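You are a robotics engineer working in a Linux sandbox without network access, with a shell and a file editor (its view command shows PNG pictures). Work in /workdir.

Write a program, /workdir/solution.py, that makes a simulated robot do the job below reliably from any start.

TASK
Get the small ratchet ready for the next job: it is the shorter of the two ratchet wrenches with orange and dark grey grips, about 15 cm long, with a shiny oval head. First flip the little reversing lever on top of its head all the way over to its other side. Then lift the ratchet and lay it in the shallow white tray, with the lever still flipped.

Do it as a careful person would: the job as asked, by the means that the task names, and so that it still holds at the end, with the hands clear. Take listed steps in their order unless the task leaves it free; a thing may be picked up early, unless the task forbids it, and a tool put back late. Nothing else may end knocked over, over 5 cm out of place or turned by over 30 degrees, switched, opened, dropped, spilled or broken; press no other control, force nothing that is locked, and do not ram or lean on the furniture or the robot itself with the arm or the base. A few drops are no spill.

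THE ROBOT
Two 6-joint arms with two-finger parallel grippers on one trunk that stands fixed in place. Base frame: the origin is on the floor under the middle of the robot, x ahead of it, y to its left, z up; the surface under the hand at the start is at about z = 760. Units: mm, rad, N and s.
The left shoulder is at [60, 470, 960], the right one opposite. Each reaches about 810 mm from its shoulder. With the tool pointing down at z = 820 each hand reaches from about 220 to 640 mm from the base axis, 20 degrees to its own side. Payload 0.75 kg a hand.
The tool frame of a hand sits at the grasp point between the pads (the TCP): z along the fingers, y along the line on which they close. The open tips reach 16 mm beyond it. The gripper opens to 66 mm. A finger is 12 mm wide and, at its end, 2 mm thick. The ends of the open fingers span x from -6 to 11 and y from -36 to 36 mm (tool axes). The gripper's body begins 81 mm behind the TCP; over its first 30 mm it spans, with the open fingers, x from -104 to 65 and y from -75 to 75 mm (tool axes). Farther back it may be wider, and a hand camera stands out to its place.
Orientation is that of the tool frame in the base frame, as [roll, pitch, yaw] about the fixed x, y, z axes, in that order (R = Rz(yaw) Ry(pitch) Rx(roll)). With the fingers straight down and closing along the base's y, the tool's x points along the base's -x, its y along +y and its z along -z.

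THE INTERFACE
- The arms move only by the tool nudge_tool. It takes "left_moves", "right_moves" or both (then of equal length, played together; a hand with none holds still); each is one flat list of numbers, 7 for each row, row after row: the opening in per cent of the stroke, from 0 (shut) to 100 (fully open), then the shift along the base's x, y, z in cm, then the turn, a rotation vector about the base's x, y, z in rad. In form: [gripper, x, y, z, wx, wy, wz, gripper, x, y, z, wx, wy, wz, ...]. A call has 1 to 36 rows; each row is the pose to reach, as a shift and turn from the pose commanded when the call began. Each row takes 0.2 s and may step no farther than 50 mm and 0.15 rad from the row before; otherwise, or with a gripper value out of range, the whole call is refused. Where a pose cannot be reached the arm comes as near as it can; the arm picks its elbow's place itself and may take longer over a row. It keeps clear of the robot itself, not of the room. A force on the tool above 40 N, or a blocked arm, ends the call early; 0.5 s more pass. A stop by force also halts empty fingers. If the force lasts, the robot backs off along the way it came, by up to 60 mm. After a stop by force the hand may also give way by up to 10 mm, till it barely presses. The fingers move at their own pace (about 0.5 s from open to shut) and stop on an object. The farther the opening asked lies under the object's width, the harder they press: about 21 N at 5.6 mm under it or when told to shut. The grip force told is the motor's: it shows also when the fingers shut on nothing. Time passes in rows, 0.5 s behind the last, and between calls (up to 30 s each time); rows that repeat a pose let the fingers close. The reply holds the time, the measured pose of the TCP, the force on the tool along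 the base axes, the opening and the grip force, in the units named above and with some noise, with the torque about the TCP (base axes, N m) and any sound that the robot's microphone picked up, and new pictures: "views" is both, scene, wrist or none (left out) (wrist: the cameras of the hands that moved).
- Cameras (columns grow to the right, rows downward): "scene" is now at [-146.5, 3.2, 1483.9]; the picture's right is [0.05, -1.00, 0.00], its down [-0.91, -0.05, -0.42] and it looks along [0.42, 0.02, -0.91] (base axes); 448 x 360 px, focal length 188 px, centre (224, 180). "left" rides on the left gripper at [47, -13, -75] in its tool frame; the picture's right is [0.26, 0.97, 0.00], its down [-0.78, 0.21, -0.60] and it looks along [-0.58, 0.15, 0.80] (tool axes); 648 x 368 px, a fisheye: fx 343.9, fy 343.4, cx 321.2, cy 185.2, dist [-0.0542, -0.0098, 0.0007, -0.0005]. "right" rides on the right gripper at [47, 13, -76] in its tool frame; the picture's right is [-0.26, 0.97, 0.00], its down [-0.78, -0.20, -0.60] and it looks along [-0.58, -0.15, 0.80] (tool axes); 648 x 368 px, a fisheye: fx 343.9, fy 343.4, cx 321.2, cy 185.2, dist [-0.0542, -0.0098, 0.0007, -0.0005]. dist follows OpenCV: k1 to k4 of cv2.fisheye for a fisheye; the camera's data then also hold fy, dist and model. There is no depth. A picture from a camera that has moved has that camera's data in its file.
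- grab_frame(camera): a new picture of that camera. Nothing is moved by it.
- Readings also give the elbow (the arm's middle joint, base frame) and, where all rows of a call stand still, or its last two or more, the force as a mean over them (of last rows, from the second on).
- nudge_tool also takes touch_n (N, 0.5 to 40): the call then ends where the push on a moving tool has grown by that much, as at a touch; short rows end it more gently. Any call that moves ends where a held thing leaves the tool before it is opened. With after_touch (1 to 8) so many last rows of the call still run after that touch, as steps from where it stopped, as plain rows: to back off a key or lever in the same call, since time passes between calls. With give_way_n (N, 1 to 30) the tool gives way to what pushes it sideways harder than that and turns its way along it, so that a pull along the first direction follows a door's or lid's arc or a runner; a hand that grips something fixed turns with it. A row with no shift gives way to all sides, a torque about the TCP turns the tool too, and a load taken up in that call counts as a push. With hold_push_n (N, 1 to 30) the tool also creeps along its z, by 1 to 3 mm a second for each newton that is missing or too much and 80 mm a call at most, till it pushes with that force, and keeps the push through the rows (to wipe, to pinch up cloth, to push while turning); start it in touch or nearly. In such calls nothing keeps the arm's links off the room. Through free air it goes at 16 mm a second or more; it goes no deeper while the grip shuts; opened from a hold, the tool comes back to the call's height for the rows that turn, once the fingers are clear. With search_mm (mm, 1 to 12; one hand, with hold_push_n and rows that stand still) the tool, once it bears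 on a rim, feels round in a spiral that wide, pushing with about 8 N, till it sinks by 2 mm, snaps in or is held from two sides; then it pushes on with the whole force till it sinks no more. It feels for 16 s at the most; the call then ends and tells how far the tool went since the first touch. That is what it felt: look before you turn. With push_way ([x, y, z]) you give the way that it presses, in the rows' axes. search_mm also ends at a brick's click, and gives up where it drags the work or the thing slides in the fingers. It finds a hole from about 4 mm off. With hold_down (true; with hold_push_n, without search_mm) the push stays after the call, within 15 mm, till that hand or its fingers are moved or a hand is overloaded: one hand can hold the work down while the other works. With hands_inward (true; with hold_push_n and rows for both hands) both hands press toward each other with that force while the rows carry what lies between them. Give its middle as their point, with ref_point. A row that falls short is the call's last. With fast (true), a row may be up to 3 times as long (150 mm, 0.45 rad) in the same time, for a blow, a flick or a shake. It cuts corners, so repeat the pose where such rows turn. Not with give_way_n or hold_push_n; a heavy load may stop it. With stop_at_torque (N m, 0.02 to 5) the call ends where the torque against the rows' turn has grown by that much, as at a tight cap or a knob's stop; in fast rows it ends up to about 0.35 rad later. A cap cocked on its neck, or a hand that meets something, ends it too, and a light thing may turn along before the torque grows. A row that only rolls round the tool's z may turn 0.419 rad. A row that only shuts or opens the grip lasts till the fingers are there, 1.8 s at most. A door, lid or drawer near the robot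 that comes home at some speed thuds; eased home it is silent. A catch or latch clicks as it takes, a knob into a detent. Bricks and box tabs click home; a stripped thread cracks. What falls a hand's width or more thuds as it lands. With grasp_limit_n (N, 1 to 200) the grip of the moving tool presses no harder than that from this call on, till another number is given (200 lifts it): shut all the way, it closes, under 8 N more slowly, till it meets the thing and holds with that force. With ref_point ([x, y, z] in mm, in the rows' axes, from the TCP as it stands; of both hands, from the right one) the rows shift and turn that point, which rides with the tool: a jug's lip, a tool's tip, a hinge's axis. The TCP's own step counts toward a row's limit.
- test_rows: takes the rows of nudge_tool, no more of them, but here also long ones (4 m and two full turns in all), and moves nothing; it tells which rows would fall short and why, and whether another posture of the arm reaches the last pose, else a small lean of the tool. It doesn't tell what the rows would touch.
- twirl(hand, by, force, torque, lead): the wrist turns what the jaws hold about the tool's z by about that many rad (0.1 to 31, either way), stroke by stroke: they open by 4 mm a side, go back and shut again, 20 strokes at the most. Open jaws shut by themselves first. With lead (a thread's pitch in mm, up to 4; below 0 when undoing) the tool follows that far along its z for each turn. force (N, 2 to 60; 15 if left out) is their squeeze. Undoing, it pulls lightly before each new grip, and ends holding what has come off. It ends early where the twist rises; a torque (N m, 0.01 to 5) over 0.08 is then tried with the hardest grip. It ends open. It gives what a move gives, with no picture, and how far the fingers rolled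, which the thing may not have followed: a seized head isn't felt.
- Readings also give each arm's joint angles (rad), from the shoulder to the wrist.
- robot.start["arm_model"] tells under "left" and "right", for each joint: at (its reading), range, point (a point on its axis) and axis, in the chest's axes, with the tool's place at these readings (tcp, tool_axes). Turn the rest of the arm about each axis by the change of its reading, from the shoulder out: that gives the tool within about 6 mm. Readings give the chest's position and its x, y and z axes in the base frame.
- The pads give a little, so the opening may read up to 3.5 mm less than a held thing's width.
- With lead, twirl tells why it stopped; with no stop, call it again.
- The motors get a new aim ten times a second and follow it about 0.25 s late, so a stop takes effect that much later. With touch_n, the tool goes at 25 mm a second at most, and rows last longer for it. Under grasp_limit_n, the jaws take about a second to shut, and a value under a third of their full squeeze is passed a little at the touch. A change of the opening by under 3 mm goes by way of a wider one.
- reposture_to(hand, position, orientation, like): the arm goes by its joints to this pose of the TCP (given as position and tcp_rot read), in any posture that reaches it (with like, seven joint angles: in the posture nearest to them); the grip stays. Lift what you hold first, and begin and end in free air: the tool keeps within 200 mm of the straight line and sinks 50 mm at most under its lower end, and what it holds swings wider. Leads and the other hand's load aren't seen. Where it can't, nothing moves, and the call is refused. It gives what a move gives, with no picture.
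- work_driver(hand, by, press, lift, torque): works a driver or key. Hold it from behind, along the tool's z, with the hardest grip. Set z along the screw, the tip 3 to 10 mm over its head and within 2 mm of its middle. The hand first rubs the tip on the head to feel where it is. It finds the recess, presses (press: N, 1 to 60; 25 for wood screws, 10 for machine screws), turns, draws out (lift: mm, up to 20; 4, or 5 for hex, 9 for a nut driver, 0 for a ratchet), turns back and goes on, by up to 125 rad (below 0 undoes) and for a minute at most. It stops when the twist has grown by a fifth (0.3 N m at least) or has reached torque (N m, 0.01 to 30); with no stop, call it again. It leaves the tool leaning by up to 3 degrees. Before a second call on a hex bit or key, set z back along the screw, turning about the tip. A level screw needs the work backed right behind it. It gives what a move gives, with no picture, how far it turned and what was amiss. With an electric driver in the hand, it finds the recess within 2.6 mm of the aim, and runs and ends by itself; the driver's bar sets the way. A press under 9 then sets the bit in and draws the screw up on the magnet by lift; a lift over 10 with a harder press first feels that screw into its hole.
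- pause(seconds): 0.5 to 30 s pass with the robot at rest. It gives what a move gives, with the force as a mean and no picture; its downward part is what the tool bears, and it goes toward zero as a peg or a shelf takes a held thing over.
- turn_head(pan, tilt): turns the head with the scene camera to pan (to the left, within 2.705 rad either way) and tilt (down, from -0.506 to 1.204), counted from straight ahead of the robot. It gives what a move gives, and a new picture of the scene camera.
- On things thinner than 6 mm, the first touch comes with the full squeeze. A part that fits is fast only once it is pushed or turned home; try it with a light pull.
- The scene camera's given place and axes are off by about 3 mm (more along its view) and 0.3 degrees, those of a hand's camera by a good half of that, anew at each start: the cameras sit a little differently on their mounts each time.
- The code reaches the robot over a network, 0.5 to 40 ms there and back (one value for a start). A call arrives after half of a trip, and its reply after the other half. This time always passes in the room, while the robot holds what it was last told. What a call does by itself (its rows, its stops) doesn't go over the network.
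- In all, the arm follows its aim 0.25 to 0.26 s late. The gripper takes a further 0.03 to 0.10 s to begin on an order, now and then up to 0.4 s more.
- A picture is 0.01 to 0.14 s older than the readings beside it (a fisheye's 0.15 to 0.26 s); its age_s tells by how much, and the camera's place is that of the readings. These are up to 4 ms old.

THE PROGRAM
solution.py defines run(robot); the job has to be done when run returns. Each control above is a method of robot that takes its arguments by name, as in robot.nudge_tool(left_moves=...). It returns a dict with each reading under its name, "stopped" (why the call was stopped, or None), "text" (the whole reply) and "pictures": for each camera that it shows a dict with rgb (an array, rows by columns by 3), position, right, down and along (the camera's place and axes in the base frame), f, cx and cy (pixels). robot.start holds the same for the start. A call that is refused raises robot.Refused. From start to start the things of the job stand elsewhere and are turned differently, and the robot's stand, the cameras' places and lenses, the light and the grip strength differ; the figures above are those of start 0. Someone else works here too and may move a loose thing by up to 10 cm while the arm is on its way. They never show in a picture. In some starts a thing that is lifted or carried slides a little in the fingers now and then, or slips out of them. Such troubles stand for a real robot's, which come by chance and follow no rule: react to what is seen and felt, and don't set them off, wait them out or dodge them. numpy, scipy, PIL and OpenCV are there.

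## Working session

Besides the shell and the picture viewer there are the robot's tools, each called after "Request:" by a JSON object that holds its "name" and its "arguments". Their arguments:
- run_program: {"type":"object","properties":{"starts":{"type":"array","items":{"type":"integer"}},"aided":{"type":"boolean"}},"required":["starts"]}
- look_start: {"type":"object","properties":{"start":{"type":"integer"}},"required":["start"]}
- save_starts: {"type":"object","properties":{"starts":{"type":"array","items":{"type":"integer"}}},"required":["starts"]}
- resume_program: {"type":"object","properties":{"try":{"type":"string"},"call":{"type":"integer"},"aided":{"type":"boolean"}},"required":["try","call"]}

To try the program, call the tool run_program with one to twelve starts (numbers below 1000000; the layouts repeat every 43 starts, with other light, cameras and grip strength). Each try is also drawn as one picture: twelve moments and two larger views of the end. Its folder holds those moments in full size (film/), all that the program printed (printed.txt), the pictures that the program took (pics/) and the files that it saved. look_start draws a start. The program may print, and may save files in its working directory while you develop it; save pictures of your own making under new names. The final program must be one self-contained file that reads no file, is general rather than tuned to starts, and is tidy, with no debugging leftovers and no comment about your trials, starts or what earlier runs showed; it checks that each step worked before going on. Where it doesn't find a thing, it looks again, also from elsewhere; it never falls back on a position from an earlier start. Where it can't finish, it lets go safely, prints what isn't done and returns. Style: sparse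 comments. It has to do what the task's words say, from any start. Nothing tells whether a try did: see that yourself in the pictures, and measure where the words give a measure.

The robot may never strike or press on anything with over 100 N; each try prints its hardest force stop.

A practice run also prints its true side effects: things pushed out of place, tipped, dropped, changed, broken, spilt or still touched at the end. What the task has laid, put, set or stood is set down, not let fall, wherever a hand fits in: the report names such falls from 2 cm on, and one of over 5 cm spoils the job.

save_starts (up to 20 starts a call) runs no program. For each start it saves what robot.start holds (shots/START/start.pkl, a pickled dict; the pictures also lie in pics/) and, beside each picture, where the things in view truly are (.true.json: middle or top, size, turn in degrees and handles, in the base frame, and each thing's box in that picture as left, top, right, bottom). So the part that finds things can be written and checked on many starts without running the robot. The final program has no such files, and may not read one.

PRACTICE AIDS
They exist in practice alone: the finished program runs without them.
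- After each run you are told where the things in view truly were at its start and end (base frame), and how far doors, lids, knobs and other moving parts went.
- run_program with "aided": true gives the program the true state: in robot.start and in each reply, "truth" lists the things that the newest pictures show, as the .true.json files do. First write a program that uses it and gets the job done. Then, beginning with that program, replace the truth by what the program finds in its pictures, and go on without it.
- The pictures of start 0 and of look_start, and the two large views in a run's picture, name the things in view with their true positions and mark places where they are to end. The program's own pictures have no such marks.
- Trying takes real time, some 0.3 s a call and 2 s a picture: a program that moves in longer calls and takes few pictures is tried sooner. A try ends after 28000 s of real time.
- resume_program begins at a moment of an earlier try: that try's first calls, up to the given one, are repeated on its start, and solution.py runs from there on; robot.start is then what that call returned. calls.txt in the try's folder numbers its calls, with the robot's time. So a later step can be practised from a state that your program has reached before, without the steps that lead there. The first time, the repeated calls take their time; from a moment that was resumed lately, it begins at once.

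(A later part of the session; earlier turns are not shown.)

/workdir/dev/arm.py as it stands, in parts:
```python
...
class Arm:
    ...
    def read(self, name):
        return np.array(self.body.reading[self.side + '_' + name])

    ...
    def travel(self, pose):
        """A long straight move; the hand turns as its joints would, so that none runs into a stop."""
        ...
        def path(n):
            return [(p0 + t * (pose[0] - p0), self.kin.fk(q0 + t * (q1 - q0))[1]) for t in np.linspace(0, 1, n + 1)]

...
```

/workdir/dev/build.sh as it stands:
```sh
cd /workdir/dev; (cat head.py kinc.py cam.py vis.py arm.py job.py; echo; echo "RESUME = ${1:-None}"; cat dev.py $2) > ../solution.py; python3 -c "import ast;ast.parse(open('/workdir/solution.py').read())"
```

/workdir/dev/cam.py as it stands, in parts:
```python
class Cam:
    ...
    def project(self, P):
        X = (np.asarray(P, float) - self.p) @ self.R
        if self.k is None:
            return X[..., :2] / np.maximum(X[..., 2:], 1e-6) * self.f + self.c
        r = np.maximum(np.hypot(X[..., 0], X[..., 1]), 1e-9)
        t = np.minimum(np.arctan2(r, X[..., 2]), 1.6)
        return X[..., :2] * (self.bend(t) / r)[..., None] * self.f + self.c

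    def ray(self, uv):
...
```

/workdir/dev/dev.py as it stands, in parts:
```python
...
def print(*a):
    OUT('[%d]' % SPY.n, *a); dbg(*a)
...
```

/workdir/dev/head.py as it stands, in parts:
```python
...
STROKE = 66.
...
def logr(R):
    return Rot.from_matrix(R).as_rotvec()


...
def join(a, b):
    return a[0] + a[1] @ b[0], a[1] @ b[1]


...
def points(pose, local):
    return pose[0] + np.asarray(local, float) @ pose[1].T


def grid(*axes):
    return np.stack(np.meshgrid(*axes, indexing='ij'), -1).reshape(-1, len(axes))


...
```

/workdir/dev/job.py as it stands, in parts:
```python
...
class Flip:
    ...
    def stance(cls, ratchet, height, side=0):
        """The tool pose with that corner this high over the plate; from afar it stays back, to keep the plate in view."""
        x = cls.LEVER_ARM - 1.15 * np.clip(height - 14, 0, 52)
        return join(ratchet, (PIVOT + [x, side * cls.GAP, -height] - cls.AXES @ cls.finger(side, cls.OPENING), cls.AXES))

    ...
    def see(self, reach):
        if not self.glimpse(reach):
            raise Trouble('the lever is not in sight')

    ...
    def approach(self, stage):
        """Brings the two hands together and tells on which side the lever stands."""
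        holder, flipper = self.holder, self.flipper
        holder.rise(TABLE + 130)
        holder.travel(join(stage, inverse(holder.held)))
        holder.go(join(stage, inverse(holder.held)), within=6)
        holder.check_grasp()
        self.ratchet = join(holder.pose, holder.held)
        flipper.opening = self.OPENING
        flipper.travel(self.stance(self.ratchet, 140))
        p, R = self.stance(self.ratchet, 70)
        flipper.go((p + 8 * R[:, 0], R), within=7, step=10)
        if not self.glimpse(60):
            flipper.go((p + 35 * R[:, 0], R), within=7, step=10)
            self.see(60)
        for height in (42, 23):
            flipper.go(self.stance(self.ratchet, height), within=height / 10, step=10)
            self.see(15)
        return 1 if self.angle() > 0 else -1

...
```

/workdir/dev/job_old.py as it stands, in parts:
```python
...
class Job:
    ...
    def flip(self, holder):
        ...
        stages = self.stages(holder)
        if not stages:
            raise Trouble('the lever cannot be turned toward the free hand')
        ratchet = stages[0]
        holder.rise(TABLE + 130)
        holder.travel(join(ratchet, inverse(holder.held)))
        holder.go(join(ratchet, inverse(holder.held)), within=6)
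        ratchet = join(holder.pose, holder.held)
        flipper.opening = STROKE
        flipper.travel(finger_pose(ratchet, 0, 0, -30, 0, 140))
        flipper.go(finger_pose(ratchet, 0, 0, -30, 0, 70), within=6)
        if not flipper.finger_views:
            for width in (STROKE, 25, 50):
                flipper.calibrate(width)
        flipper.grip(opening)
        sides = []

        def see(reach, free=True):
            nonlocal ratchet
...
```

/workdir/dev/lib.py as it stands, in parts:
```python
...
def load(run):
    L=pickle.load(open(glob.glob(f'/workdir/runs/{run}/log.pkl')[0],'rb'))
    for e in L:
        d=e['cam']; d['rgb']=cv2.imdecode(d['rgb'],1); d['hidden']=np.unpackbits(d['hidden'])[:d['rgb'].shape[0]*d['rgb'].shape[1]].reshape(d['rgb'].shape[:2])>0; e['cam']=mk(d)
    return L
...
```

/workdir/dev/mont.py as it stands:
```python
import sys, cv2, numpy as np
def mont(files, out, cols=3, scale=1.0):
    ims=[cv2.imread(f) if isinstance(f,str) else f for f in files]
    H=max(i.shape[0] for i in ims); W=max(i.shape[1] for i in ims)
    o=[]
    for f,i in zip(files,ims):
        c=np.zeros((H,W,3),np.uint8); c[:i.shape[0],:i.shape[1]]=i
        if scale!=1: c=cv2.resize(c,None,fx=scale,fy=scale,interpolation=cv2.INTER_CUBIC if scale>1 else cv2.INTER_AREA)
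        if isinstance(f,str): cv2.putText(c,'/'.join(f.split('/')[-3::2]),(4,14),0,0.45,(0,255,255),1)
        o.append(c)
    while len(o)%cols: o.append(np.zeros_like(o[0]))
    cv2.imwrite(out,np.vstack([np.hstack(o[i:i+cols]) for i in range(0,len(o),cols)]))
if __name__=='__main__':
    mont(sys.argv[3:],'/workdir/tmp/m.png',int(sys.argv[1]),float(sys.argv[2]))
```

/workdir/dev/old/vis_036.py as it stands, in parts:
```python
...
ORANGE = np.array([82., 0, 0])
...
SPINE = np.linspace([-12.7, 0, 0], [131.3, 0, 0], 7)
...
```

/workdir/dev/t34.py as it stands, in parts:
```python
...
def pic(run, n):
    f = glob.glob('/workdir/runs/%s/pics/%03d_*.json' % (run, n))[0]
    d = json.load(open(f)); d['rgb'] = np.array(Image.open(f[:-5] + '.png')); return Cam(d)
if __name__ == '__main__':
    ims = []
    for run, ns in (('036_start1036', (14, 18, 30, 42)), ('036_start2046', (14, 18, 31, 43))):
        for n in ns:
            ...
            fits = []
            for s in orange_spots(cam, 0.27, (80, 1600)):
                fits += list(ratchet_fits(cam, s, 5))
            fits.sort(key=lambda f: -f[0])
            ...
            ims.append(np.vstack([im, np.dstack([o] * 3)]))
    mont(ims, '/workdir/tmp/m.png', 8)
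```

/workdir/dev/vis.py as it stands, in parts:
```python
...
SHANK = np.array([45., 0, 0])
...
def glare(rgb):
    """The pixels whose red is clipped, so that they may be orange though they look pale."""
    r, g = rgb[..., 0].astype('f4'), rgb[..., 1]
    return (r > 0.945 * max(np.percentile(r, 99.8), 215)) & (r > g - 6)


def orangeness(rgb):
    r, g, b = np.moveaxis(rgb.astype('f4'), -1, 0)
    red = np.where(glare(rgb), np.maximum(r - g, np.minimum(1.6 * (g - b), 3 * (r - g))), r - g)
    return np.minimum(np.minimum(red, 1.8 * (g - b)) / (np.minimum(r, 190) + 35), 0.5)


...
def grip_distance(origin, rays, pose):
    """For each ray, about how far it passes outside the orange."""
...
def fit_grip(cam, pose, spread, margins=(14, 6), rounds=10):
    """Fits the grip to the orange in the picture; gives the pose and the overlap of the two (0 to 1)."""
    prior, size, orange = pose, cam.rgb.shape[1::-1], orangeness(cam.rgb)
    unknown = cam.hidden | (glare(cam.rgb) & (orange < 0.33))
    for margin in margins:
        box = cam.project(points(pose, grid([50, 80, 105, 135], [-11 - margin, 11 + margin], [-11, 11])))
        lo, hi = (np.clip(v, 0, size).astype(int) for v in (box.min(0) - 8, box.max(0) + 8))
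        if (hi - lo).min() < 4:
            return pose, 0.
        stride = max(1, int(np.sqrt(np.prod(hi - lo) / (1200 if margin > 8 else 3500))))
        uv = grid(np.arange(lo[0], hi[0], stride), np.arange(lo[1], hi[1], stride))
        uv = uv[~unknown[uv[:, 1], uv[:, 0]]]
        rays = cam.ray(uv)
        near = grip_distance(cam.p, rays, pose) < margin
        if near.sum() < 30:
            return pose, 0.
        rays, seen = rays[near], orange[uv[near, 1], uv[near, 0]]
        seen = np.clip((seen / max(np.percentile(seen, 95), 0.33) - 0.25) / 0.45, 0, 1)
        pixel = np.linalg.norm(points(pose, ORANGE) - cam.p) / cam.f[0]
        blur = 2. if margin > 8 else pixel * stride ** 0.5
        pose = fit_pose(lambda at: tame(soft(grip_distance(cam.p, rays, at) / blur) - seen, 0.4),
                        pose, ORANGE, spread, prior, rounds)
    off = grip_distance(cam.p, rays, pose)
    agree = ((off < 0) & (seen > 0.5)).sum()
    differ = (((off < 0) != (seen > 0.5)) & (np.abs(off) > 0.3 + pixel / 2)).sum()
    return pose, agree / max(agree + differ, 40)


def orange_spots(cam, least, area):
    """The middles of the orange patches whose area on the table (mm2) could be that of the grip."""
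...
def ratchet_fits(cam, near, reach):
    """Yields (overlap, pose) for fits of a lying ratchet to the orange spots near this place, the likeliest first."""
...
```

```bash
cd /workdir/dev; cat > t37.py <<'E'
from t34 import *
import lib
old = {}
for f in ('head', 'kinc', 'cam'): exec(open(f + '.py').read(), old)
old['dbg'] = dbg
exec(open('old/vis_036.py').read(), old)
ims = []
for n in (97, 112, 115, 130, 169, 189):
    cam = pic('036_start2046', n); im = cam.rgb[:, :, ::-1].copy()
    for name, F, S, col in (('old', old['ratchet_fits'], old['orange_spots'], (255, 0, 0)), ('new', ratchet_fits, orange_spots, (255, 0, 255))):
        fits = []
        for s in S(cam, 0.27, (80, 1600)): fits += list(F(cam, s, 5))
        fits.sort(key=lambda f: -f[0]); out = []
        for o, p in fits:
            if o > 0.78 and all(np.linalg.norm(points(p, ORANGE) - points(q, ORANGE)) > 30 for _, q in out): out.append((o, p))
        print(n, name, [('%.2f' % o, points(p, ORANGE).round().tolist()) for o, p in out])
        for o, p in out:
            uv = cam.project(points(p, SPINE)).astype('i4')
            cv2.polylines(im, [uv], False, col, 1); cv2.putText(im, '%.2f' % o, tuple((uv[0] + [0, 16 * (name == 'new')]).tolist()), 0, .6, col, 2)
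    ims.append(im)
mont(ims, '/workdir/tmp/m.png', 3)
E
python3 t37.py; grep -v "^\s*$" /workdir/runs/036_start2046/printed.txt | head -30
```

```text
97 old [('0.93', [378.0, 17.0, 771.0]), ('0.82', [552.0, 309.0, 771.0]), ('0.82', [631.0, 317.0, 777.0])]
97 new [('0.92', [378.0, 16.0, 771.0]), ('0.91', [542.0, 321.0, 773.0]), ('0.82', [638.0, 327.0, 772.0])]
112 old [('0.90', [372.0, 13.0, 779.0]), ('0.88', [909.0, -372.0, 777.0]), ('0.85', [648.0, 329.0, 771.0])]
112 new [('0.95', [372.0, 13.0, 779.0]), ('0.92', [645.0, 327.0, 772.0]), ('0.88', [912.0, -374.0, 776.0])]
115 old [('0.91', [637.0, 221.0, 777.0])]
115 new [('0.94', [371.0, 19.0, 772.0]), ('0.91', [641.0, 231.0, 771.0]), ('0.89', [532.0, 335.0, 773.0])]
130 old [('0.85', [551.0, 306.0, 771.0]), ('0.83', [378.0, 15.0, 770.0]), ('0.80', [633.0, 318.0, 773.0])]
130 new [('0.92', [541.0, 321.0, 773.0]), ('0.91', [377.0, 11.0, 778.0]), ('0.81', [633.0, 319.0, 773.0])]
169 old [('0.81', [637.0, 324.0, 773.0]), ('0.79', [552.0, 305.0, 771.0])]
169 new [('0.92', [545.0, 326.0, 770.0]), ('0.85', [645.0, 325.0, 774.0])]
189 old [('0.95', [373.0, 14.0, 776.0]), ('0.85', [906.0, -371.0, 777.0]), ('0.83', [648.0, 328.0, 770.0])]
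189 new [('0.96', [368.0, 12.0, 787.0]), ('0.87', [648.0, 329.0, 770.0]), ('0.84', [918.0, -377.0, 772.0])]
Trouble: the ratchet is not where it was seen
Trouble: the ratchet is not where it was seen
Trouble: the ratchet is not where it was seen
Trouble: the ratchet is not where it was seen
Trouble: the ratchet is not where it was seen
Trouble: the ratchet is not where it was seen
Trouble: the ratchet is not where it was seen
Trouble: the ratchet is not where it was seen
Trouble: the ratchet is not where it was seen
Trouble: the ratchet is not where it was seen
Trouble: the ratchet is not where it was seen
Trouble: the ratchet is not where it was seen
Not done: flipping the lever, laying the ratchet in the tray
```

View /workdir/tmp/m.png

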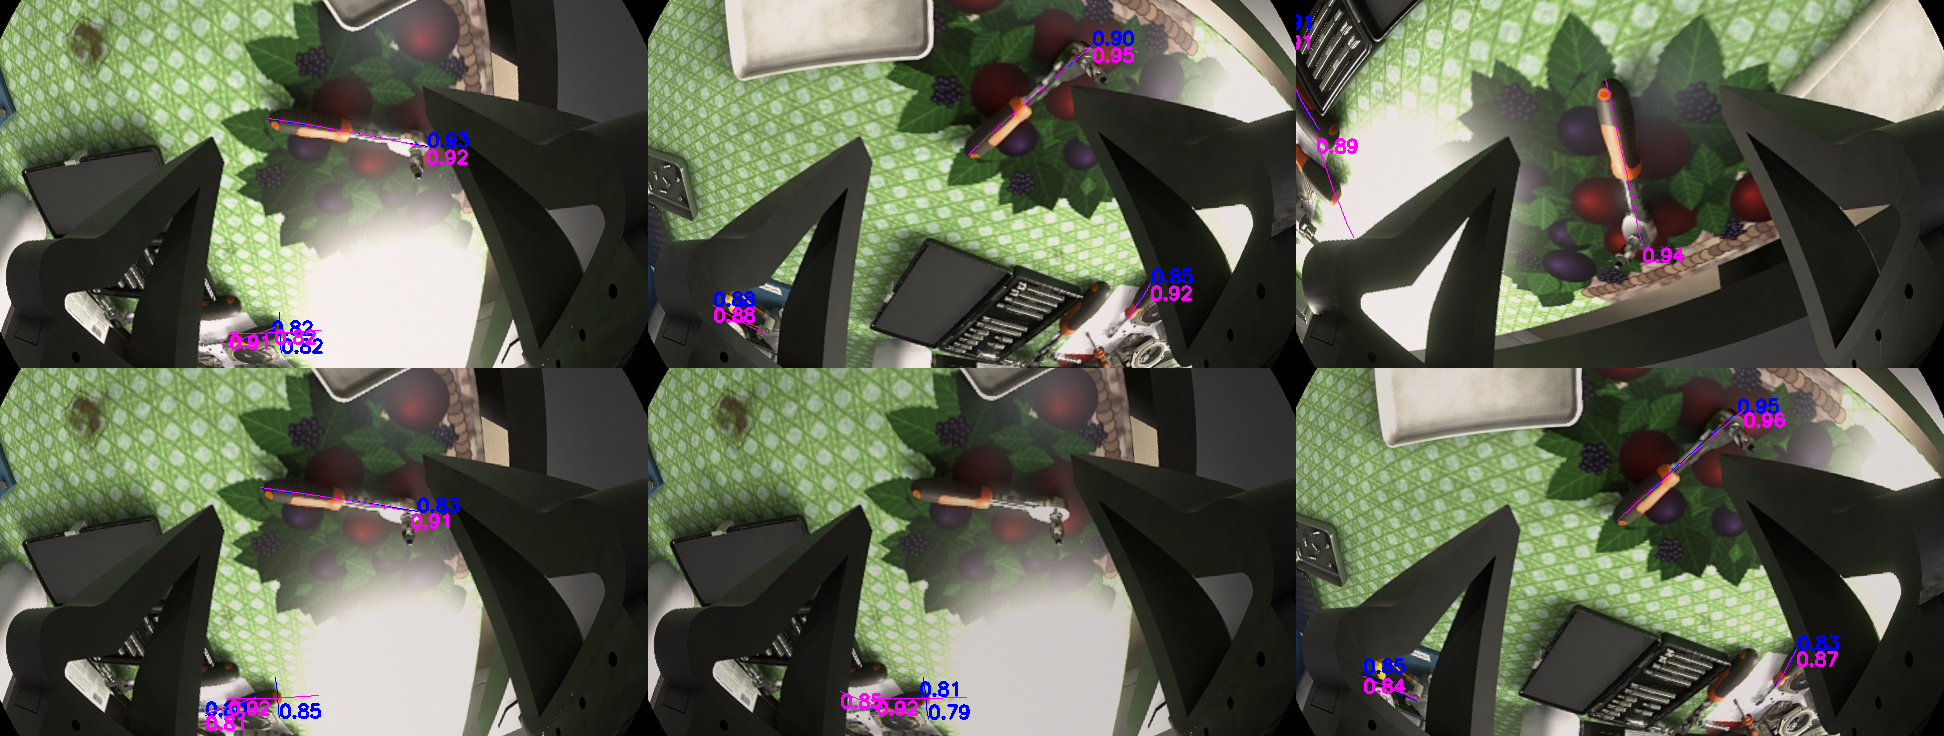

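```bash
cd /workdir/dev; python3 - <<'E'
s = open('vis.py').read()
s = s.replace('''    """The pixels whose red is clipped, so that they may be orange though they look pale."""
    r, g = rgb[..., 0].astype('f4'), rgb[..., 1]
    return (r > 0.945 * max(np.percentile(r, 99.8), 215)) & (r > g - 6)
''', '''    """The warm pixels whose red is clipped: they may be orange though they look pale."""
    r, g, b = np.moveaxis(rgb.astype('f4'), -1, 0)
    return (r > 0.945 * max(np.percentile(r, 99.8), 215)) & (r > g - 6) & (r > b + 18)
''')
open('vis.py', 'w').write(s)
E
cat > t38.py <<'E'
from t34 import *
for n in (130, 169, 115, 178, 153):
    cam = pic('036_start2046', n)
    print(n, np.percentile(cam.rgb[..., 0], 99.8), [[s.round().tolist() for s in orange_spots(cam, t, (80, 1600)) if np.linalg.norm(s[:2] - [375, 15]) < 90] for t in (.27, .2)])
    c = cam.project(np.array([375, 15, 772.])).astype(int)
    print('  ', ' '.join('%d,%d,%d' % tuple(cam.rgb[c[1] + dv, c[0]]) for dv in range(-16, 24, 3)))
    fits = []
    for s in orange_spots(cam, 0.2, (80, 1600)):
        if np.linalg.norm(s[:2] - [375, 15]) < 90: fits += list(ratchet_fits(cam, s, 25))
    print('  ', ['%.2f' % f[0] for f in fits])
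E
python3 t38.py; nproc; ls /workdir/runs/*/log.pkl | wc -l
```

```text
130 230.0 [[[376.0, 17.0, 777.0]], [[375.0, 17.0, 777.0]]]
   38,20,17 36,18,16 37,24,21 31,24,20 39,31,26 46,35,32 67,55,48 201,155,121 232,200,163 216,191,156 65,51,48 67,56,55 66,57,56 66,62,57
   ['0.91', '0.48', '0.90', '0.88']
169 209.0 [[], [[376.0, 17.0, 777.0]]]
   35,16,14 31,15,12 30,19,15 29,23,18 35,25,22 41,31,27 62,51,44 162,126,96 210,180,146 196,144,109 66,41,35 59,49,48 57,49,48 56,52,49
   []
115 240.0 [[[370.0, 21.0, 777.0]], [[372.0, 20.0, 777.0]]]
   55,45,39 61,51,44 63,52,47 69,55,48 73,58,51 82,58,46 90,61,43 94,61,40 175,114,77 196,139,98 215,150,105 233,160,109 233,168,118 234,170,124
   ['0.94', '0.59', '0.93', '0.88']
178 255.0 [[[373.0, 18.0, 777.0]], [[374.0, 18.0, 777.0]]]
   47,14,10 43,12,8 39,10,6 36,21,16 35,30,25 41,32,27 55,45,41 85,58,44 248,175,126 247,198,152 63,47,39 66,62,54 77,83,64 81,98,65
   ['0.86', '0.75', '0.79', '0.88']
153 231.0 [[[369.0, 20.0, 777.0]], [[371.0, 20.0, 777.0]]]
   63,52,46 67,56,50 75,57,48 94,64,48 123,76,51 130,86,56 181,118,78 211,147,100 220,159,111 228,166,117 227,171,126 227,178,137 228,186,148 229,196,161
   ['0.89', '0.56', '0.88', '0.80']
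2
99
```

```bash
cd /workdir/dev; sed -i 's/0.945 \* max(np.percentile(r, 99.8), 215)/0.945 * np.percentile(r, 99.8)/' vis.py
cat > t39.py <<'E'
from t34 import *
def show(cam, pose, o, n):
    c = cam.project(points(pose, ORANGE + [10, 0, 0])).astype(int); h = 60
    uv = grid(np.arange(c[1] - h, c[1] + h), np.arange(c[0] - h, c[0] + h))[:, ::-1].clip(0, [647, 367])
    rgb = cam.rgb[uv[:, 1], uv[:, 0]].reshape(2 * h, 2 * h, 3)[:, :, ::-1]
    org = orangeness(cam.rgb); unk = (glare(cam.rgb) & (org < .33))[uv[:, 1], uv[:, 0]]; org = org[uv[:, 1], uv[:, 0]]
    off = grip_distance(cam.p, cam.ray(uv), pose); near = (off < 6) & ~unk
    seen = np.clip((org / max(np.percentile(org[near], 95), 0.33) - 0.25) / 0.45, 0, 1)
    m = np.zeros((len(uv), 3), 'u1'); m[:, 2] = seen * 255; m[:, 1] = (off < 0) * 200; m[unk] = (255, 0, 0)
    im = cv2.resize(np.vstack([rgb, m.reshape(2 * h, 2 * h, 3)]), None, fx=2, fy=2, interpolation=cv2.INTER_NEAREST)
    cv2.putText(im, '%d %.2f' % (n, o), (4, 16), 0, .6, (255, 0, 255), 2); return im
if __name__ == '__main__':
  ims = []
  for n in (97, 130, 169, 115, 178, 153, 162, 191):
    cam = pic('036_start2046', n); fits = list(ratchet_fits(cam, np.array([375, 15, 772.]), 60))
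    if not fits: print(n, 'none'); continue
    o, pose = max(fits, key=lambda f: f[0]); print(n, '%.2f' % o); ims.append(show(cam, pose, o, n))
  mont(ims, '/workdir/tmp/m.png', 8)
E
python3 t39.py
```

```text
97 0.92
130 0.91
169 0.89
115 0.94
178 0.88
153 0.89
162 0.92
191 0.91
```

View /workdir/tmp/m.png

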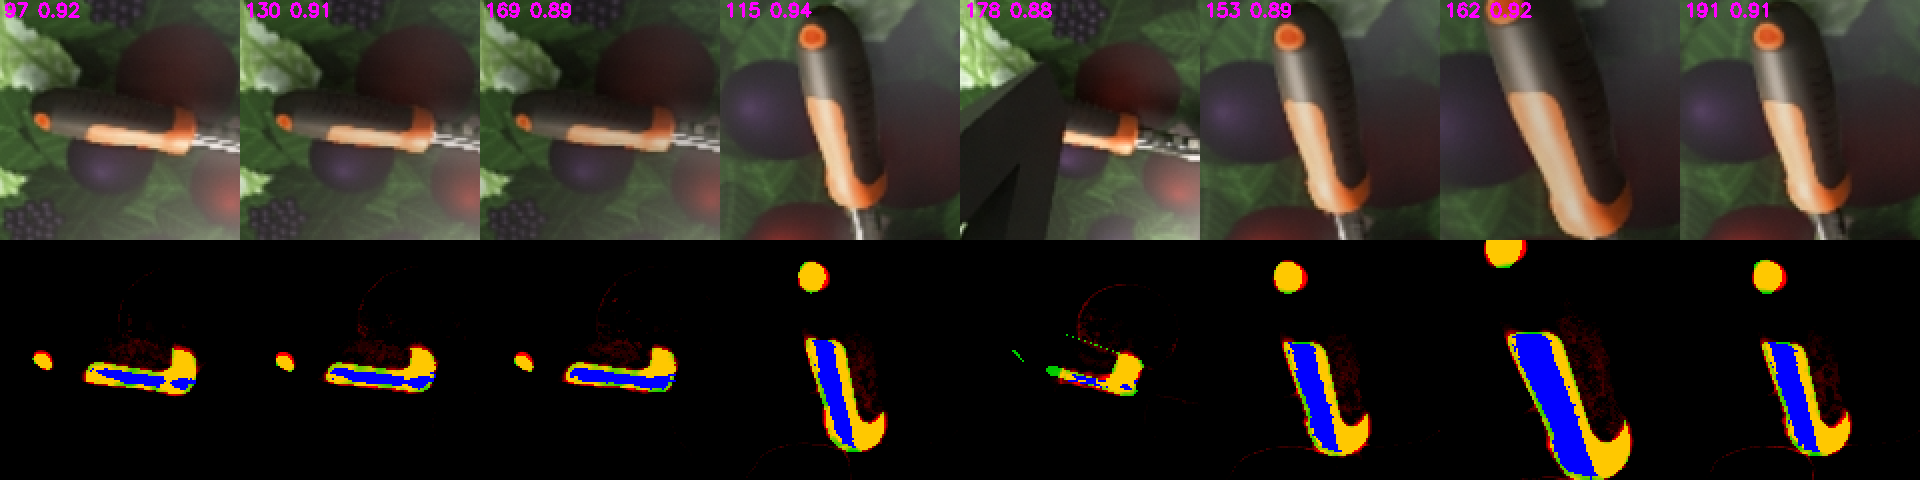

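```bash
cd /workdir/dev; sed -i 's/unknown = cam.hidden | (glare(cam.rgb) & (orange < 0.33))/unknown = cam.hidden | (ndi.maximum_filter(glare(cam.rgb), 3) \& (orange < 0.33))/' vis.py; grep -n "unknown =" vis.py; python3 t39.py
cat > t40.py <<'E'
from lib import *
import os
from multiprocessing import Pool
old = {}
for f in ('head', 'kinc', 'cam'): exec(open(f + '.py').read(), old)
old['dbg'] = dbg
exec(open('old/vis_036.py').read(), old)
def one(run):
    out = []
    try: L = load(run)
    except Exception: return out
    for e in L:
        tag = e.get('tag', '').split(' ')[0]
        if tag in ('near', 'held', 'mid'):
            sp = {'near': [5, 5, 4, .05, .02, .03], 'held': [6, 2, 4, .15, .1, .05], 'mid': [12, 12, 12, 1, .05, .1]}[tag]
            a, oa = old['fit_grip'](e['cam'], e['pose'], sp); b, ob = fit_grip(e['cam'], e['pose'], sp)
            out.append((run, e['n'], tag, oa, ob, np.linalg.norm(points(a, SHANK) - points(b, SHANK)), np.degrees(np.linalg.norm(logr(a[1].T @ b[1])))))
    return out
if __name__ == '__main__':
    runs = sorted(os.path.basename(os.path.dirname(f)) for f in glob.glob('/workdir/runs/*/log.pkl'))[-60:]
    R = sum(Pool(2).map(one, runs), [])
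    for tag in ('mid', 'near', 'held'):
        A = np.array([r[3:] for r in R if r[2] == tag])
        print(tag, len(A), 'old', np.percentile(A[:, 0], [0, 5, 50]), 'new', np.percentile(A[:, 1], [0, 5, 50]), 'shift', np.percentile(A[:, 2], [50, 95, 100]), 'turn', np.percentile(A[:, 3], [50, 95, 100]))
    for r in R:
        if r[4] < r[3] - .03 or r[5] > 2.5: print(r[:3], np.array(r[3:]))
E
export OMP_NUM_THREADS=1 OPENBLAS_NUM_THREADS=1; time python3 t40.py
```

```text
164:    unknown = cam.hidden | (ndi.maximum_filter(glare(cam.rgb), 3) & (orange < 0.33))
97 0.95
130 0.94
169 0.95
115 0.95
178 0.86
153 0.95
162 0.95
191 0.96
mid 138 old [0.88 0.94 0.98] new [0.88 0.95 0.99] shift [0.21 1.03 1.93] turn [0.28 1.15 1.58]
near 137 old [0.93 0.95 0.99] new [0.94 0.96 0.99] shift [0.06 0.76 1.36] turn [0.05 0.43 0.91]
held 253 old [0.   0.95 0.99] new [0.   0.95 0.99] shift [0.06 0.85 1.63] turn [0.09 1.11 2.23]
real	1m9.176s
user	2m8.396s
sys	0m2.174s
```

```bash
cd /workdir/dev; cat > t41.py <<'E'
from t40 import *
def neg(run):
    out = []
    try: L = load(run)
    except Exception: return out
    known = [points(e['pose'], ORANGE) for e in L if e.get('tag', '').split(' ')[0] in ('mid', 'near')]
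    k = 0
    for e in L:
        cam = e['cam']
        if e['kind'] != 'look' or e['held'] or e.get('tag', '').startswith('plate') or e['width'] < 60 or k > 1: continue
        k += 1
        for s in orange_spots(cam, 0.27, (80, 1600)):
            d = np.linalg.norm(s - cam.p)
            if d > 420 or min([np.linalg.norm((s - p)[:2]) for p in known] + [999]) < 70 or s[0] < 470: continue
            o = [max([f[0] for f in F(cam, s, 2)] + [0]) for F in (old['ratchet_fits'], ratchet_fits)]
            out.append((run, e['n'], s.round().tolist(), round(d), o[0], o[1]))
    return out
if __name__ == '__main__':
    runs = sorted(os.path.basename(os.path.dirname(f)) for f in glob.glob('/workdir/runs/*/log.pkl'))[-70:]
    R = sum(Pool(2).map(neg, runs), [])
    A = np.array([r[4:] for r in R]); print(len(A), np.percentile(A, [50, 90, 99, 100], axis=0))
    for r in sorted(R, key=lambda r: -r[5])[:14]: print(r[:4], '%.2f %.2f' % r[4:])
E
export OMP_NUM_THREADS=1 OPENBLAS_NUM_THREADS=1; time timeout 560 python3 t41.py
```

```text
101 [[0.68 0.7 ]
 [0.81 0.81]
 [0.83 0.84]
 [0.84 0.85]]
('028_start77', 13, [622.0, 285.0, 777.0], 365) 0.83 0.85
('034_start1021', 13, [497.0, 202.0, 777.0], 369) 0.81 0.84
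('034_start1018', 15, [619.0, 233.0, 777.0], 375) 0.82 0.84
('028_start75', 15, [571.0, 215.0, 777.0], 382) 0.81 0.84
('031_start90', 13, [617.0, 267.0, 777.0], 370) 0.81 0.83
('031_start97', 13, [567.0, 387.0, 777.0], 398) 0.81 0.83
('028_start80', 13, [626.0, 242.0, 777.0], 354) 0.82 0.83
('029_start90', 13, [617.0, 266.0, 777.0], 364) 0.82 0.82
('023_start54', 13, [566.0, 386.0, 777.0], 398) 0.78 0.82
('030_start90', 13, [616.0, 267.0, 777.0], 367) 0.81 0.82
('030_start97', 13, [566.0, 387.0, 777.0], 397) 0.81 0.81
('029_start91', 13, [632.0, 338.0, 777.0], 397) 0.84 0.80
('024_start67', 13, [658.0, 256.0, 777.0], 405) 0.77 0.80
('030_start91', 13, [631.0, 338.0, 777.0], 397) 0.83 0.80
real	1m35.959s
user	2m56.022s
sys	0m2.266s
```

```bash
cd /workdir/dev; ls /workdir/runs/036_start1040/pics/*.png | xargs -n1 basename | tr '\n' ' '; cat /workdir/runs/036_start1040/printed.txt; P=/workdir/runs/036_start1040/pics; python3 mont.py 2 1 $P/039_left.png $P/042_left.png
```

```text
000_left.png 000_right.png 000_scene.png 005_left.png 007_left.png 009_right.png 011_right.png 012_scene.png 014_right.png 017_right.png 020_right.png 027_right.png 034_right.png 039_left.png 042_left.png 050_scene.png 053_right.png 058_left.png 062_left.png 065_left.png 068_left.png 073_left.png 079_left.png 082_left.png 086_left.png 089_left.png 095_scene.png 097_right.png 109_scene.png 111_right.png Trouble: the lever is not in sight
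```

View /workdir/tmp/m.png

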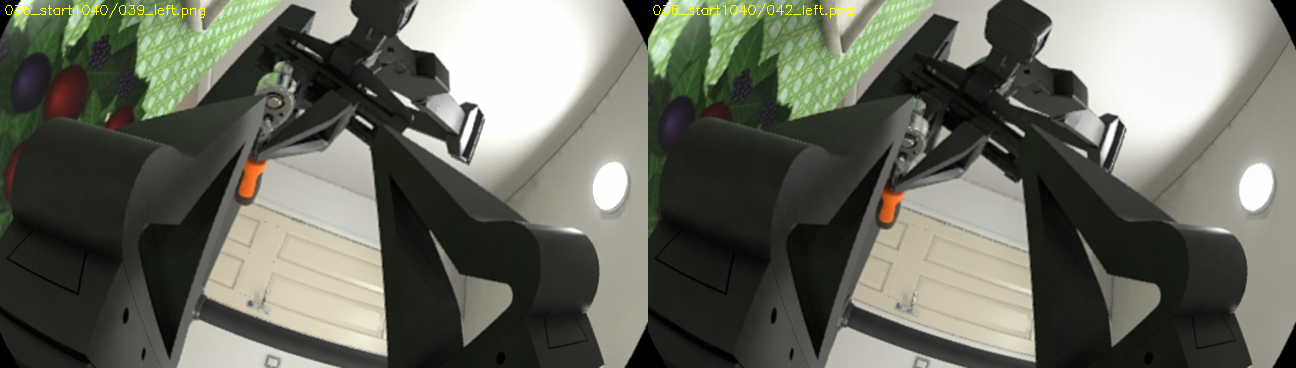

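```bash
cd /workdir/dev; cp job.py old/job_036.py; python3 - <<'E'
s = open('job.py').read()
s = s.replace('''        flipper.opening = self.OPENING
        flipper.travel(self.stance(self.ratchet, 140))
''', '''        flipper.opening = STROKE
        flipper.travel(self.stance(self.ratchet, 140))
''')
s = s.replace('''            self.see(60)
        for height in (42, 23):
''', '''            self.see(60)
        flipper.opening = self.OPENING
        for height in (42, 23):
''')
open('job.py', 'w').write(s)
E
diff job.py old/job_036.py; sh build.sh; cat sum.sh
```

```text
92c92
<         flipper.opening = STROKE
---
>         flipper.opening = self.OPENING
99d98
<         flipper.opening = self.OPENING
for d in /workdir/runs/$1_*; do echo "== $(basename $d)"; grep -E 'Trouble|STOP|pushed|in tray|Not done|Traceback|end t|> .*(thud|short|reach)' $d/dbg.txt | cut -c1-170; done
```

Request:
{"name": "run_program", "arguments": {"starts": [1036,2046,68,1040]}}

```text
start 1036: the program ran to its end; ended at 160 s after 120 calls; force stops 0; side effects: none; picture: runs/037_start1036/film.png
truly, at the start (base frame, mm): small ratchet reverse lever middle [449.0, 78.0, 764.0], turned to -25.0 degrees (shut -25.0, open 25.0); small ratchet middle [490.0, 62.0, 771.0], turned -27.0 degrees; spares tray top [428.0, -201.0, 763.0], turned 155.0 degrees; spares tray middle [428.0, -201.0, 771.0], turned 155.0 degrees; star bit socket middle [442.0, 99.0, 791.0], turned -27.0 degrees; small ratchet drive middle [439.0, 93.0, 779.0], turned to 0.0 degrees (shut 0.0, open 360.0); loose bolt middle [587.0, -437.0, 768.0], turned 68.0 degrees; bit case catch middle [656.0, -105.0, 785.0], turned to -0.0 degrees (shut 0.0, open 25.0); bolt tray middle [610.0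, -480.0, 770.0], turned -88.0 degrees; bit case lid middle [682.0, -48.0, 772.0], turned to 180.0 degrees (shut 0.0, open 180.0); test pump middle [795.0, -420.0, 941.0], slid to -0.0 (shut 0.0, open 55.0)
truly, at the end (base frame, mm): small ratchet reverse lever middle [468.0, -211.0, 769.0], turned to 24.9 degrees (shut -25.0, open 25.0); small ratchet middle [426.0, -197.0, 775.0], turned 155.0 degrees; spares tray top [425.0, -206.0, 763.0], turned 155.0 degrees; star bit socket middle [474.0, -234.0, 794.0], turned 155.0 degrees; spares tray middle [425.0, -206.0, 771.0], turned 155.0 degrees; small ratchet release button middle [482.0, -217.0, 770.0], slid to -0.0 (shut 0.0, open 3.0); loose bolt middle [587.0, -437.0, 768.0], turned 68.0 degrees; loose bolt middle [580.0, -463.0, 768.0], turned -21.0 degrees; spinner handle middle [635.0, 256.0, 772.0], turned 100.0 degrees; bolt tray middle [610.0, -480.0, 770.0], turned -88.0 degrees; loose bolt middle [583.0, -529.0, 768.0], turned -33.0 degrees; worn sealing ring middle [642.0, 322.0, 769.0], turned -90.0 degrees; reducer cover middle [646.0, 321.0, 766.0], turned -90.0 degrees; reducer body middle [647.0, 412.0, 783.0], turned -90.0 degrees
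truly, parts that move: small ratchet reverse lever turns from -25 (shut) to 25 (open) degrees: -25 at the start, -25 to 25 on the way, 24.9 at the end; small ratchet drive turns from 0 (shut) to 360 (open) degrees: 0 at the start, 0 to 0 on the way, -0 at the end; bit case catch turns from 0 (shut) to 25 (open) degrees: -0 at the start, -0 to -0 on the way, -0 at the end; bit case lid turns from 0 (shut) to 180 (open) degrees: 180 at the start, 180 to 180 on the way, 180 at the end; test pump slides from 0 (shut) to 55 (open) mm: -0 at the start, -0 to -0 on the way, -0 at the end; small ratchet release button slides from 0 (shut) to 3 (open) mm: -0 at the start, -0 to -0 on the way, -0 at the end; vent valve turns from 0 (shut) to 90 (open) degrees: 0 at the start, 0 to 0 on the way, 0 at the end
[120] end t 160.1 calls 120 pictures 28

start 2046: the program ran to its end; ended at 155 s after 109 calls; force stops 0; side effects: none; picture: runs/037_start2046/film.png
truly, at the start (base frame, mm): small ratchet middle [424.0, 179.0, 771.0], turned -19.0 degrees; spares tray top [304.0, -175.0, 763.0], turned 107.0 degrees; star bit socket middle [371.0, 208.0, 791.0], turned -19.0 degrees; small ratchet drive middle [369.0, 202.0, 779.0], turned to 0.0 degrees (shut 0.0, open 360.0); spares tray middle [304.0, -175.0, 771.0], turned 107.0 degrees; spinner handle middle [585.0, 306.0, 772.0], turned 100.0 degrees; long spline bit middle [568.0, 128.0, 774.0], turned -102.0 degrees; bit case catch middle [606.0, -55.0, 785.0], turned to -0.0 degrees (shut 0.0, open 25.0); long spline bit middle [583.0, 125.0, 774.0], turned -102.0 degrees; worn sealing ring middle [592.0, 372.0, 769.0], turned -90.0 degrees; long hex bit middle [598.0, 123.0, 774.0], turned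 -102.0 degrees; reducer cover middle [596.0, 371.0, 766.0], turned -90.0 degrees; long hex bit middle [614.0, 119.0, 774.0], turned -102.0 degrees; bit case lid middle [632.0, 2.0, 772.0], turned to 180.0 degrees (shut 0.0, open 180.0); big ratchet middle [663.0, 206.0, 778.0], turned 177.0 degrees; small socket middle [667.0, 319.0, 766.0], turned 100.0 degrees
truly, at the end (base frame, mm): small ratchet reverse lever middle [287.0, -138.0, 770.0], turned to 25.0 degrees (shut -25.0, open 25.0); small ratchet middle [307.0, -177.0, 775.0], turned -71.0 degrees; spares tray top [309.0, -173.0, 763.0], turned 107.0 degrees; spares tray middle [309.0, -173.0, 771.0], turned 107.0 degrees; star bit socket middle [303.0, -116.0, 793.0], turned -71.0 degrees; small ratchet drive middle [294.0, -119.0, 783.0], turned to -0.0 degrees (shut 0.0, open 360.0); small ratchet release button middle [283.0, -123.0, 772.0], slid to -0.0 (shut 0.0, open 3.0); loose bolt middle [530.0, -413.0, 768.0], turned -21.0 degrees; loose bolt middle [537.0, -387.0, 768.0], turned 68.0 degrees; spinner handle middle [585.0, 306.0, 772.0], turned 100.0 degrees; loose bolt middle [562.0, -423.0, 768.0], turned 13.0 degrees; loose bolt middle [533.0, -479.0, 768.0], turned -33.0 degrees; loose bolt middle [556.0, -451.0, 768.0], turned 111.0 degrees; bolt tray middle [560.0, -430.0, 770.0], turned -88.0 degrees; loose bolt middle [586.0, -388.0, 768.0], turned -86.0 degrees; reducer cover middle [596.0, 371.0, 766.0], turned -90.0 degrees
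truly, parts that move: small ratchet drive turns from 0 (shut) to 360 (open) degrees: 0 at the start, 0 to 0 on the way, -0 at the end; bit case catch turns from 0 (shut) to 25 (open) degrees: -0 at the start, -0 to -0 on the way, -0 at the end; bit case lid turns from 0 (shut) to 180 (open) degrees: 180 at the start, 180 to 180 on the way, 180 at the end; test pump slides from 0 (shut) to 55 (open) mm: -0 at the start, -0 to -0 on the way, -0 at the end; small ratchet reverse lever turns from -25 (shut) to 25 (open) degrees: -25 at the start, -25 to 25 on the way, 25 at the end; blender box lid turns from 0 (shut) to 150 (open) degrees: -0 at the start, -0 to -0 on the way, -0 at the end; small ratchet release button slides from 0 (shut) to 3 (open) mm: -0 at the start, -0 to -0 on the way, -0 at the end
[109] end t 154.9 calls 109 pictures 26

start 68: the program ran to its end; ended at 141 s after 108 calls; force stops 0; side effects: none; picture: runs/037_start68/film.png
truly, at the start (base frame, mm): small ratchet reverse lever middle [381.0, 189.0, 764.0], turned to -25.0 degrees (shut -25.0, open 25.0); small ratchet middle [424.0, 179.0, 771.0], turned -19.0 degrees; spares tray top [304.0, -175.0, 763.0], turned 107.0 degrees; spares tray middle [304.0, -175.0, 771.0], turned 107.0 degrees; star bit socket middle [371.0, 208.0, 791.0], turned -19.0 degrees; small ratchet drive middle [369.0, 202.0, 779.0], turned to 0.0 degrees (shut 0.0, open 360.0); bit case catch middle [606.0, -55.0, 785.0], turned to -0.0 degrees (shut 0.0, open 25.0); spinner handle middle [585.0, 306.0, 772.0], turned 100.0 degrees; long spline bit middle [568.0, 129.0, 774.0], turned -102.0 degrees; long spline bit middle [583.0, 125.0, 774.0], turned -102.0 degrees; long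 hex bit middle [598.0, 123.0, 774.0], turned -102.0 degrees; bit case lid middle [632.0, 2.0, 772.0], turned to 180.0 degrees (shut 0.0, open 180.0); long hex bit middle [614.0, 119.0, 774.0], turned -102.0 degrees; worn sealing ring middle [592.0, 372.0, 769.0], turned -90.0 degrees; reducer cover middle [596.0, 371.0, 766.0], turned -90.0 degrees; big ratchet middle [663.0, 206.0, 778.0], turned 177.0 degrees
truly, at the end (base frame, mm): small ratchet reverse lever middle [309.0, -128.0, 768.0], turned to 25.0 degrees (shut -25.0, open 25.0); small ratchet middle [319.0, -171.0, 775.0], turned -71.0 degrees; spares tray top [304.0, -175.0, 763.0], turned 107.0 degrees; spares tray middle [304.0, -175.0, 771.0], turned 107.0 degrees; star bit socket middle [290.0, -118.0, 795.0], turned -71.0 degrees; small ratchet drive middle [296.0, -116.0, 783.0], turned to 0.0 degrees (shut 0.0, open 360.0); loose bolt middle [531.0, -412.0, 768.0], turned -21.0 degrees; loose bolt middle [537.0, -387.0, 768.0], turned 68.0 degrees; small ratchet release button middle [303.0, -114.0, 768.0], slid to -0.0 (shut 0.0, open 3.0); spinner handle middle [585.0, 306.0, 772.0], turned 100.0 degrees; loose bolt middle [562.0, -423.0, 768.0], turned 13.0 degrees; loose bolt middle [533.0, -479.0, 768.0], turned -33.0 degrees; loose bolt middle [556.0, -451.0, 768.0], turned 111.0 degrees; bolt tray middle [560.0, -430.0, 770.0], turned -88.0 degrees; loose bolt middle [586.0, -388.0, 768.0], turned -86.0 degrees; loose bolt middle [584.0, -441.0, 768.0], turned -37.0 degrees
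truly, parts that move: small ratchet reverse lever turns from -25 (shut) to 25 (open) degrees: -25 at the start, -25 to 25 on the way, 25 at the end; small ratchet drive turns from 0 (shut) to 360 (open) degrees: 0 at the start, 0 to 0 on the way, 0 at the end; bit case catch turns from 0 (shut) to 25 (open) degrees: -0 at the start, -0 to -0 on the way, -0 at the end; bit case lid turns from 0 (shut) to 180 (open) degrees: 180 at the start, 180 to 180 on the way, 180 at the end; small ratchet release button slides from 0 (shut) to 3 (open) mm: -0 at the start, -0 to -0 on the way, -0 at the end; test pump slides from 0 (shut) to 55 (open) mm: -0 at the start, -0 to -0 on the way, -0 at the end
[108] end t 140.8 calls 108 pictures 28

start 1040: the program ran to its end; ended at 102 s after 77 calls; force stops 0; side effects: none; picture: runs/037_start1040/film.png
truly, at the start (base frame, mm): small ratchet middle [266.0, -28.0, 771.0], turned -101.0 degrees; spares tray top [386.0, -213.0, 763.0], turned -72.0 degrees; star bit socket middle [288.0, 28.0, 791.0], turned -101.0 degrees; small ratchet drive middle [281.0, 29.0, 779.0], turned to 0.0 degrees (shut 0.0, open 360.0); spares tray middle [386.0, -213.0, 771.0], turned -72.0 degrees; loose bolt middle [530.0, -363.0, 768.0], turned -21.0 degrees; loose bolt middle [537.0, -337.0, 768.0], turned 68.0 degrees; loose bolt middle [533.0, -429.0, 768.0], turned -33.0 degrees; loose bolt middle [556.0, -401.0, 768.0], turned 111.0 degrees; loose bolt middle [562.0, -373.0, 768.0], turned 13.0 degrees; bolt tray middle [560.0, -380.0, 770.0], turned -88.0 degrees; loose bolt middle [586.0, -338.0, 768.0], turned -86.0 degrees; long spline bit middle [568.0, 178.0, 774.0], turned -102.0 degrees; loose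 bolt middle [584.0, -391.0, 768.0], turned -37.0 degrees; long spline bit middle [583.0, 175.0, 774.0], turned -102.0 degrees; bit case catch middle [606.0, -5.0, 785.0], turned to -0.0 degrees (shut 0.0, open 25.0)
truly, at the end (base frame, mm): small ratchet reverse lever middle [361.0, -170.0, 769.0], turned to 25.0 degrees (shut -25.0, open 25.0); small ratchet middle [380.0, -210.0, 775.0], turned -71.0 degrees; spares tray top [391.0, -211.0, 763.0], turned -72.0 degrees; spares tray middle [391.0, -211.0, 771.0], turned -72.0 degrees; star bit socket middle [373.0, -150.0, 794.0], turned -71.0 degrees; small ratchet drive middle [365.0, -152.0, 783.0], turned to -0.0 degrees (shut 0.0, open 360.0); small ratchet release button middle [356.0, -155.0, 770.0], slid to -0.0 (shut 0.0, open 3.0); loose bolt middle [530.0, -363.0, 768.0], turned -21.0 degrees; loose bolt middle [537.0, -337.0, 768.0], turned 68.0 degrees; loose bolt middle [533.0, -429.0, 768.0], turned -33.0 degrees; loose bolt middle [556.0, -401.0, 768.0], turned 111.0 degrees; loose bolt middle [562.0, -373.0, 768.0], turned 13.0 degrees; bolt tray middle [560.0, -380.0, 770.0], turned -88.0 degrees; spinner handle middle [585.0, 356.0, 772.0], turned 100.0 degrees; loose bolt middle [586.0, -338.0, 768.0], turned -86.0 degrees; reducer cover middle [596.0, 421.0, 766.0], turned -90.0 degrees
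truly, parts that move: small ratchet drive turns from 0 (shut) to 360 (open) degrees: 0 at the start, 0 to 0 on the way, -0 at the end; bit case catch turns from 0 (shut) to 25 (open) degrees: -0 at the start, -0 to -0 on the way, -0 at the end; bit case lid turns from 0 (shut) to 180 (open) degrees: 180 at the start, 180 to 180 on the way, 180 at the end; small ratchet reverse lever turns from -25 (shut) to 25 (open) degrees: -25 at the start, -25 to 25 on the way, 25 at the end; small ratchet release button slides from 0 (shut) to 3 (open) mm: -0 at the start, -0 to -0 on the way, -0 at the end; test pump slides from 0 (shut) to 55 (open) mm: -0 at the start, -0 to -0 on the way, -0 at the end
[77] end t 101.9 calls 77 pictures 22
```

```bash
cd /workdir/dev; sh sum.sh 037; for d in /workdir/runs/037_*; do echo $d; grep -E "mid |near |plate" $d/dbg.txt | cut -c1-110 | head -8; done; md5sum ../solution.py
```

```text
== 037_start1036
[99] pushed ['click'] False out -0.6 over -1.0 angle 12
[119] in tray False [-71.5 -13.1 -11.5  72.4 -10.6  -9.4] roll -35
[120] end t 160.1 calls 120 pictures 28
== 037_start1040
[58] pushed ['click'] False out -0.5 over -0.6 angle 15
[76] in tray False [ 75.8   8.5  -5.8 -68.1   6.3  -9.5] roll -38
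[77] end t 101.9 calls 77 pictures 22
== 037_start2046
[87] pushed ['click'] False out -0.4 over -0.4 angle 20
[108] in tray False [ 68.3   3.7  -9.5 -75.2  -6.  -16.7] roll -35
[109] end t 154.9 calls 109 pictures 26
== 037_start68
[90] pushed ['click'] False out -0.3 over -0.0 angle 20
[107] in tray False [ 71.1 -17.4 -13.5 -72.8 -20.3 -11.4] roll 30
[108] end t 140.8 calls 108 pictures 28
/workdir/runs/037_start1036
[16] mid left shank in tool [-53.5   1.3  68.2] X [56.  -1.  11.9] roll -25 at [476.4  71.1 769.1] true None l
[19] near 0.98 left shank in tool [-19.7  -3.   37.9] X [57.1  0.4  4.3] roll -26 at [477.2  73.8 765.8] true 
[44] mid right shank in tool [-51.4  -2.2  72. ] X [57.3  2.3  0.2] roll -20 at [344.4  -4.7 775.1] true None 
[47] near 0.99 right shank in tool [-18.5   0.5  37.9] X [57.3  0.7  1.8] roll -23 at [345.3  -5.4 771.6] true
[64] plate 0.92 angle -30 corner [-57.7 -26.9  51.3] tilt [19.9  4.7] w 65.2 lever None at [385.9  16.  926.8]
[67] plate 0.97 angle -12 corner [-26.9 -20.8  41.1] tilt [18.3  1.5] w 35.5 lever None at [385.6  16.5 923.7]
[70] plate 0.97 angle -22 corner [ -6.9 -26.5  25.6] tilt [18.7 -0.8] w 35.5 lever None at [385.3  16.5 921.8]
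[73] plate 0.97 angle -28 corner [  6.8 -12.2  13. ] tilt [18.9  0.1] w 35.5 lever None at [386.2  17.1 919.2]
/workdir/runs/037_start1040
[15] mid right shank in tool [-60.   -8.5  68.6] X [57.3  0.3  0.5] roll -28 at [272.  -19.  770.3] true None 
[18] near 0.98 right shank in tool [-21.    2.2  33.4] X [57.3 -0.2  1.5] roll -29 at [271.1 -17.7 771.2] true
[33] plate 0.93 angle -20 corner [-85.7 -45.9  71.2] tilt [18.1 -1.6] w 65.9 lever None at [346.9   9.4 889.5]
[36] plate 0.98 angle -30 corner [-30.5 -12.7  41.7] tilt [18.5 -0. ] w 35.9 lever None at [343.9   7.6 891.7]
[39] plate 0.98 angle -25 corner [ -4.7 -17.4  22.9] tilt [18.7  0.2] w 35.9 lever None at [344.1   7.1 893.9]
[42] plate 0.97 angle -25 corner [  6.2 -14.4  16. ] tilt [18.6 -0. ] w 35.9 lever None at [343.1   6.6 894.4]
[47] plate 0.96 angle -25 corner [ 6.7 -7.8  6. ] tilt [17.2  2.6] w 35.9 lever None at [343.2   6.2 894.6]
[52] plate 0.95 angle -28 corner [ 5.1 -8.8 -0.9] tilt [15.   3.3] w 35.9 lever None at [343.4   5.5 894.6]
/workdir/runs/037_start2046
[16] mid left shank in tool [-68.9   0.2  69.6] X [57.2 -0.1 -3.8] roll -25 at [414.8 180.8 764.7] true None l
[19] near 0.99 left shank in tool [-23.8   2.9  32.4] X [57.3  0.4 -1.5] roll -25 at [411.2 178.7 767.1] true 
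[43] mid right shank in tool [-71.2  -4.3  71.4] X [57.2  2.7 -1.5] roll -19 at [329.2  39.5 771.1] true None 
[46] near 0.99 right shank in tool [-23.6   6.   35.8] X [57.3 -0.2 -0.6] roll -21 at [323.5  36.2 769.8] true
[63] plate 0.98 angle -22 corner [-50.7 -17.1  80.6] tilt [18.  -5.3] w 65.7 lever None at [380.2 -14.4 916.1]
[65] plate 0.98 angle -22 corner [-27.5 -12.4  38.3] tilt [18.7 -0.5] w 36.1 lever None at [378.8 -15.3 918.9]
[68] plate 0.98 angle -25 corner [ -6.9 -16.2  21.8] tilt [18.6  0.1] w 36.1 lever None at [377.  -15.4 920.1]
[71] plate 0.98 angle -25 corner [  1.6 -13.2  15.6] tilt [18.  -0.5] w 36.1 lever None at [375.6 -14.9 919.1]
/workdir/runs/037_start68
[16] mid left shank in tool [-70.3  -3.4  67.6] X [57.2  0.8 -3.7] roll -25 at [415.9 180.4 765.2] true None l
[19] near 0.99 left shank in tool [-23.1   3.3  32.5] X [57.3  0.2 -1.3] roll -25 at [411.3 178.4 767.6] true 
[41] mid right shank in tool [-70.   -3.5  71.3] X [57.3  1.  -1.1] roll 38 at [330.3  29.9 769.7] true None l
[43] near 0.99 right shank in tool [-23.7   4.6  33.2] X [57.3  0.6 -0. ] roll 39 at [325.8  28.1 771.2] true 
[58] plate 0.97 angle -22 corner [-58.2 -41.2  74.3] tilt [13.1 -1.2] w 65.9 lever None at [340.9   7.1 940.7]
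[60] plate 0.97 angle -22 corner [-26.3 -17.4  44.1] tilt [17.3  0.2] w 36.1 lever None at [339.9   4.3 940.4]
[63] plate 0.97 angle -25 corner [ -4.5 -16.1  23.5] tilt [19.   0.8] w 36.1 lever None at [338.2   3.2 940.5]
[65] plate 0.96 angle -25 corner [ 5.6 -9.5 13.5] tilt [19.2  0.4] w 36.1 lever None at [337.9   2.1 939.4]
d9bb91ccb1310723e0d4cf52512a25f3  ../solution.py
```

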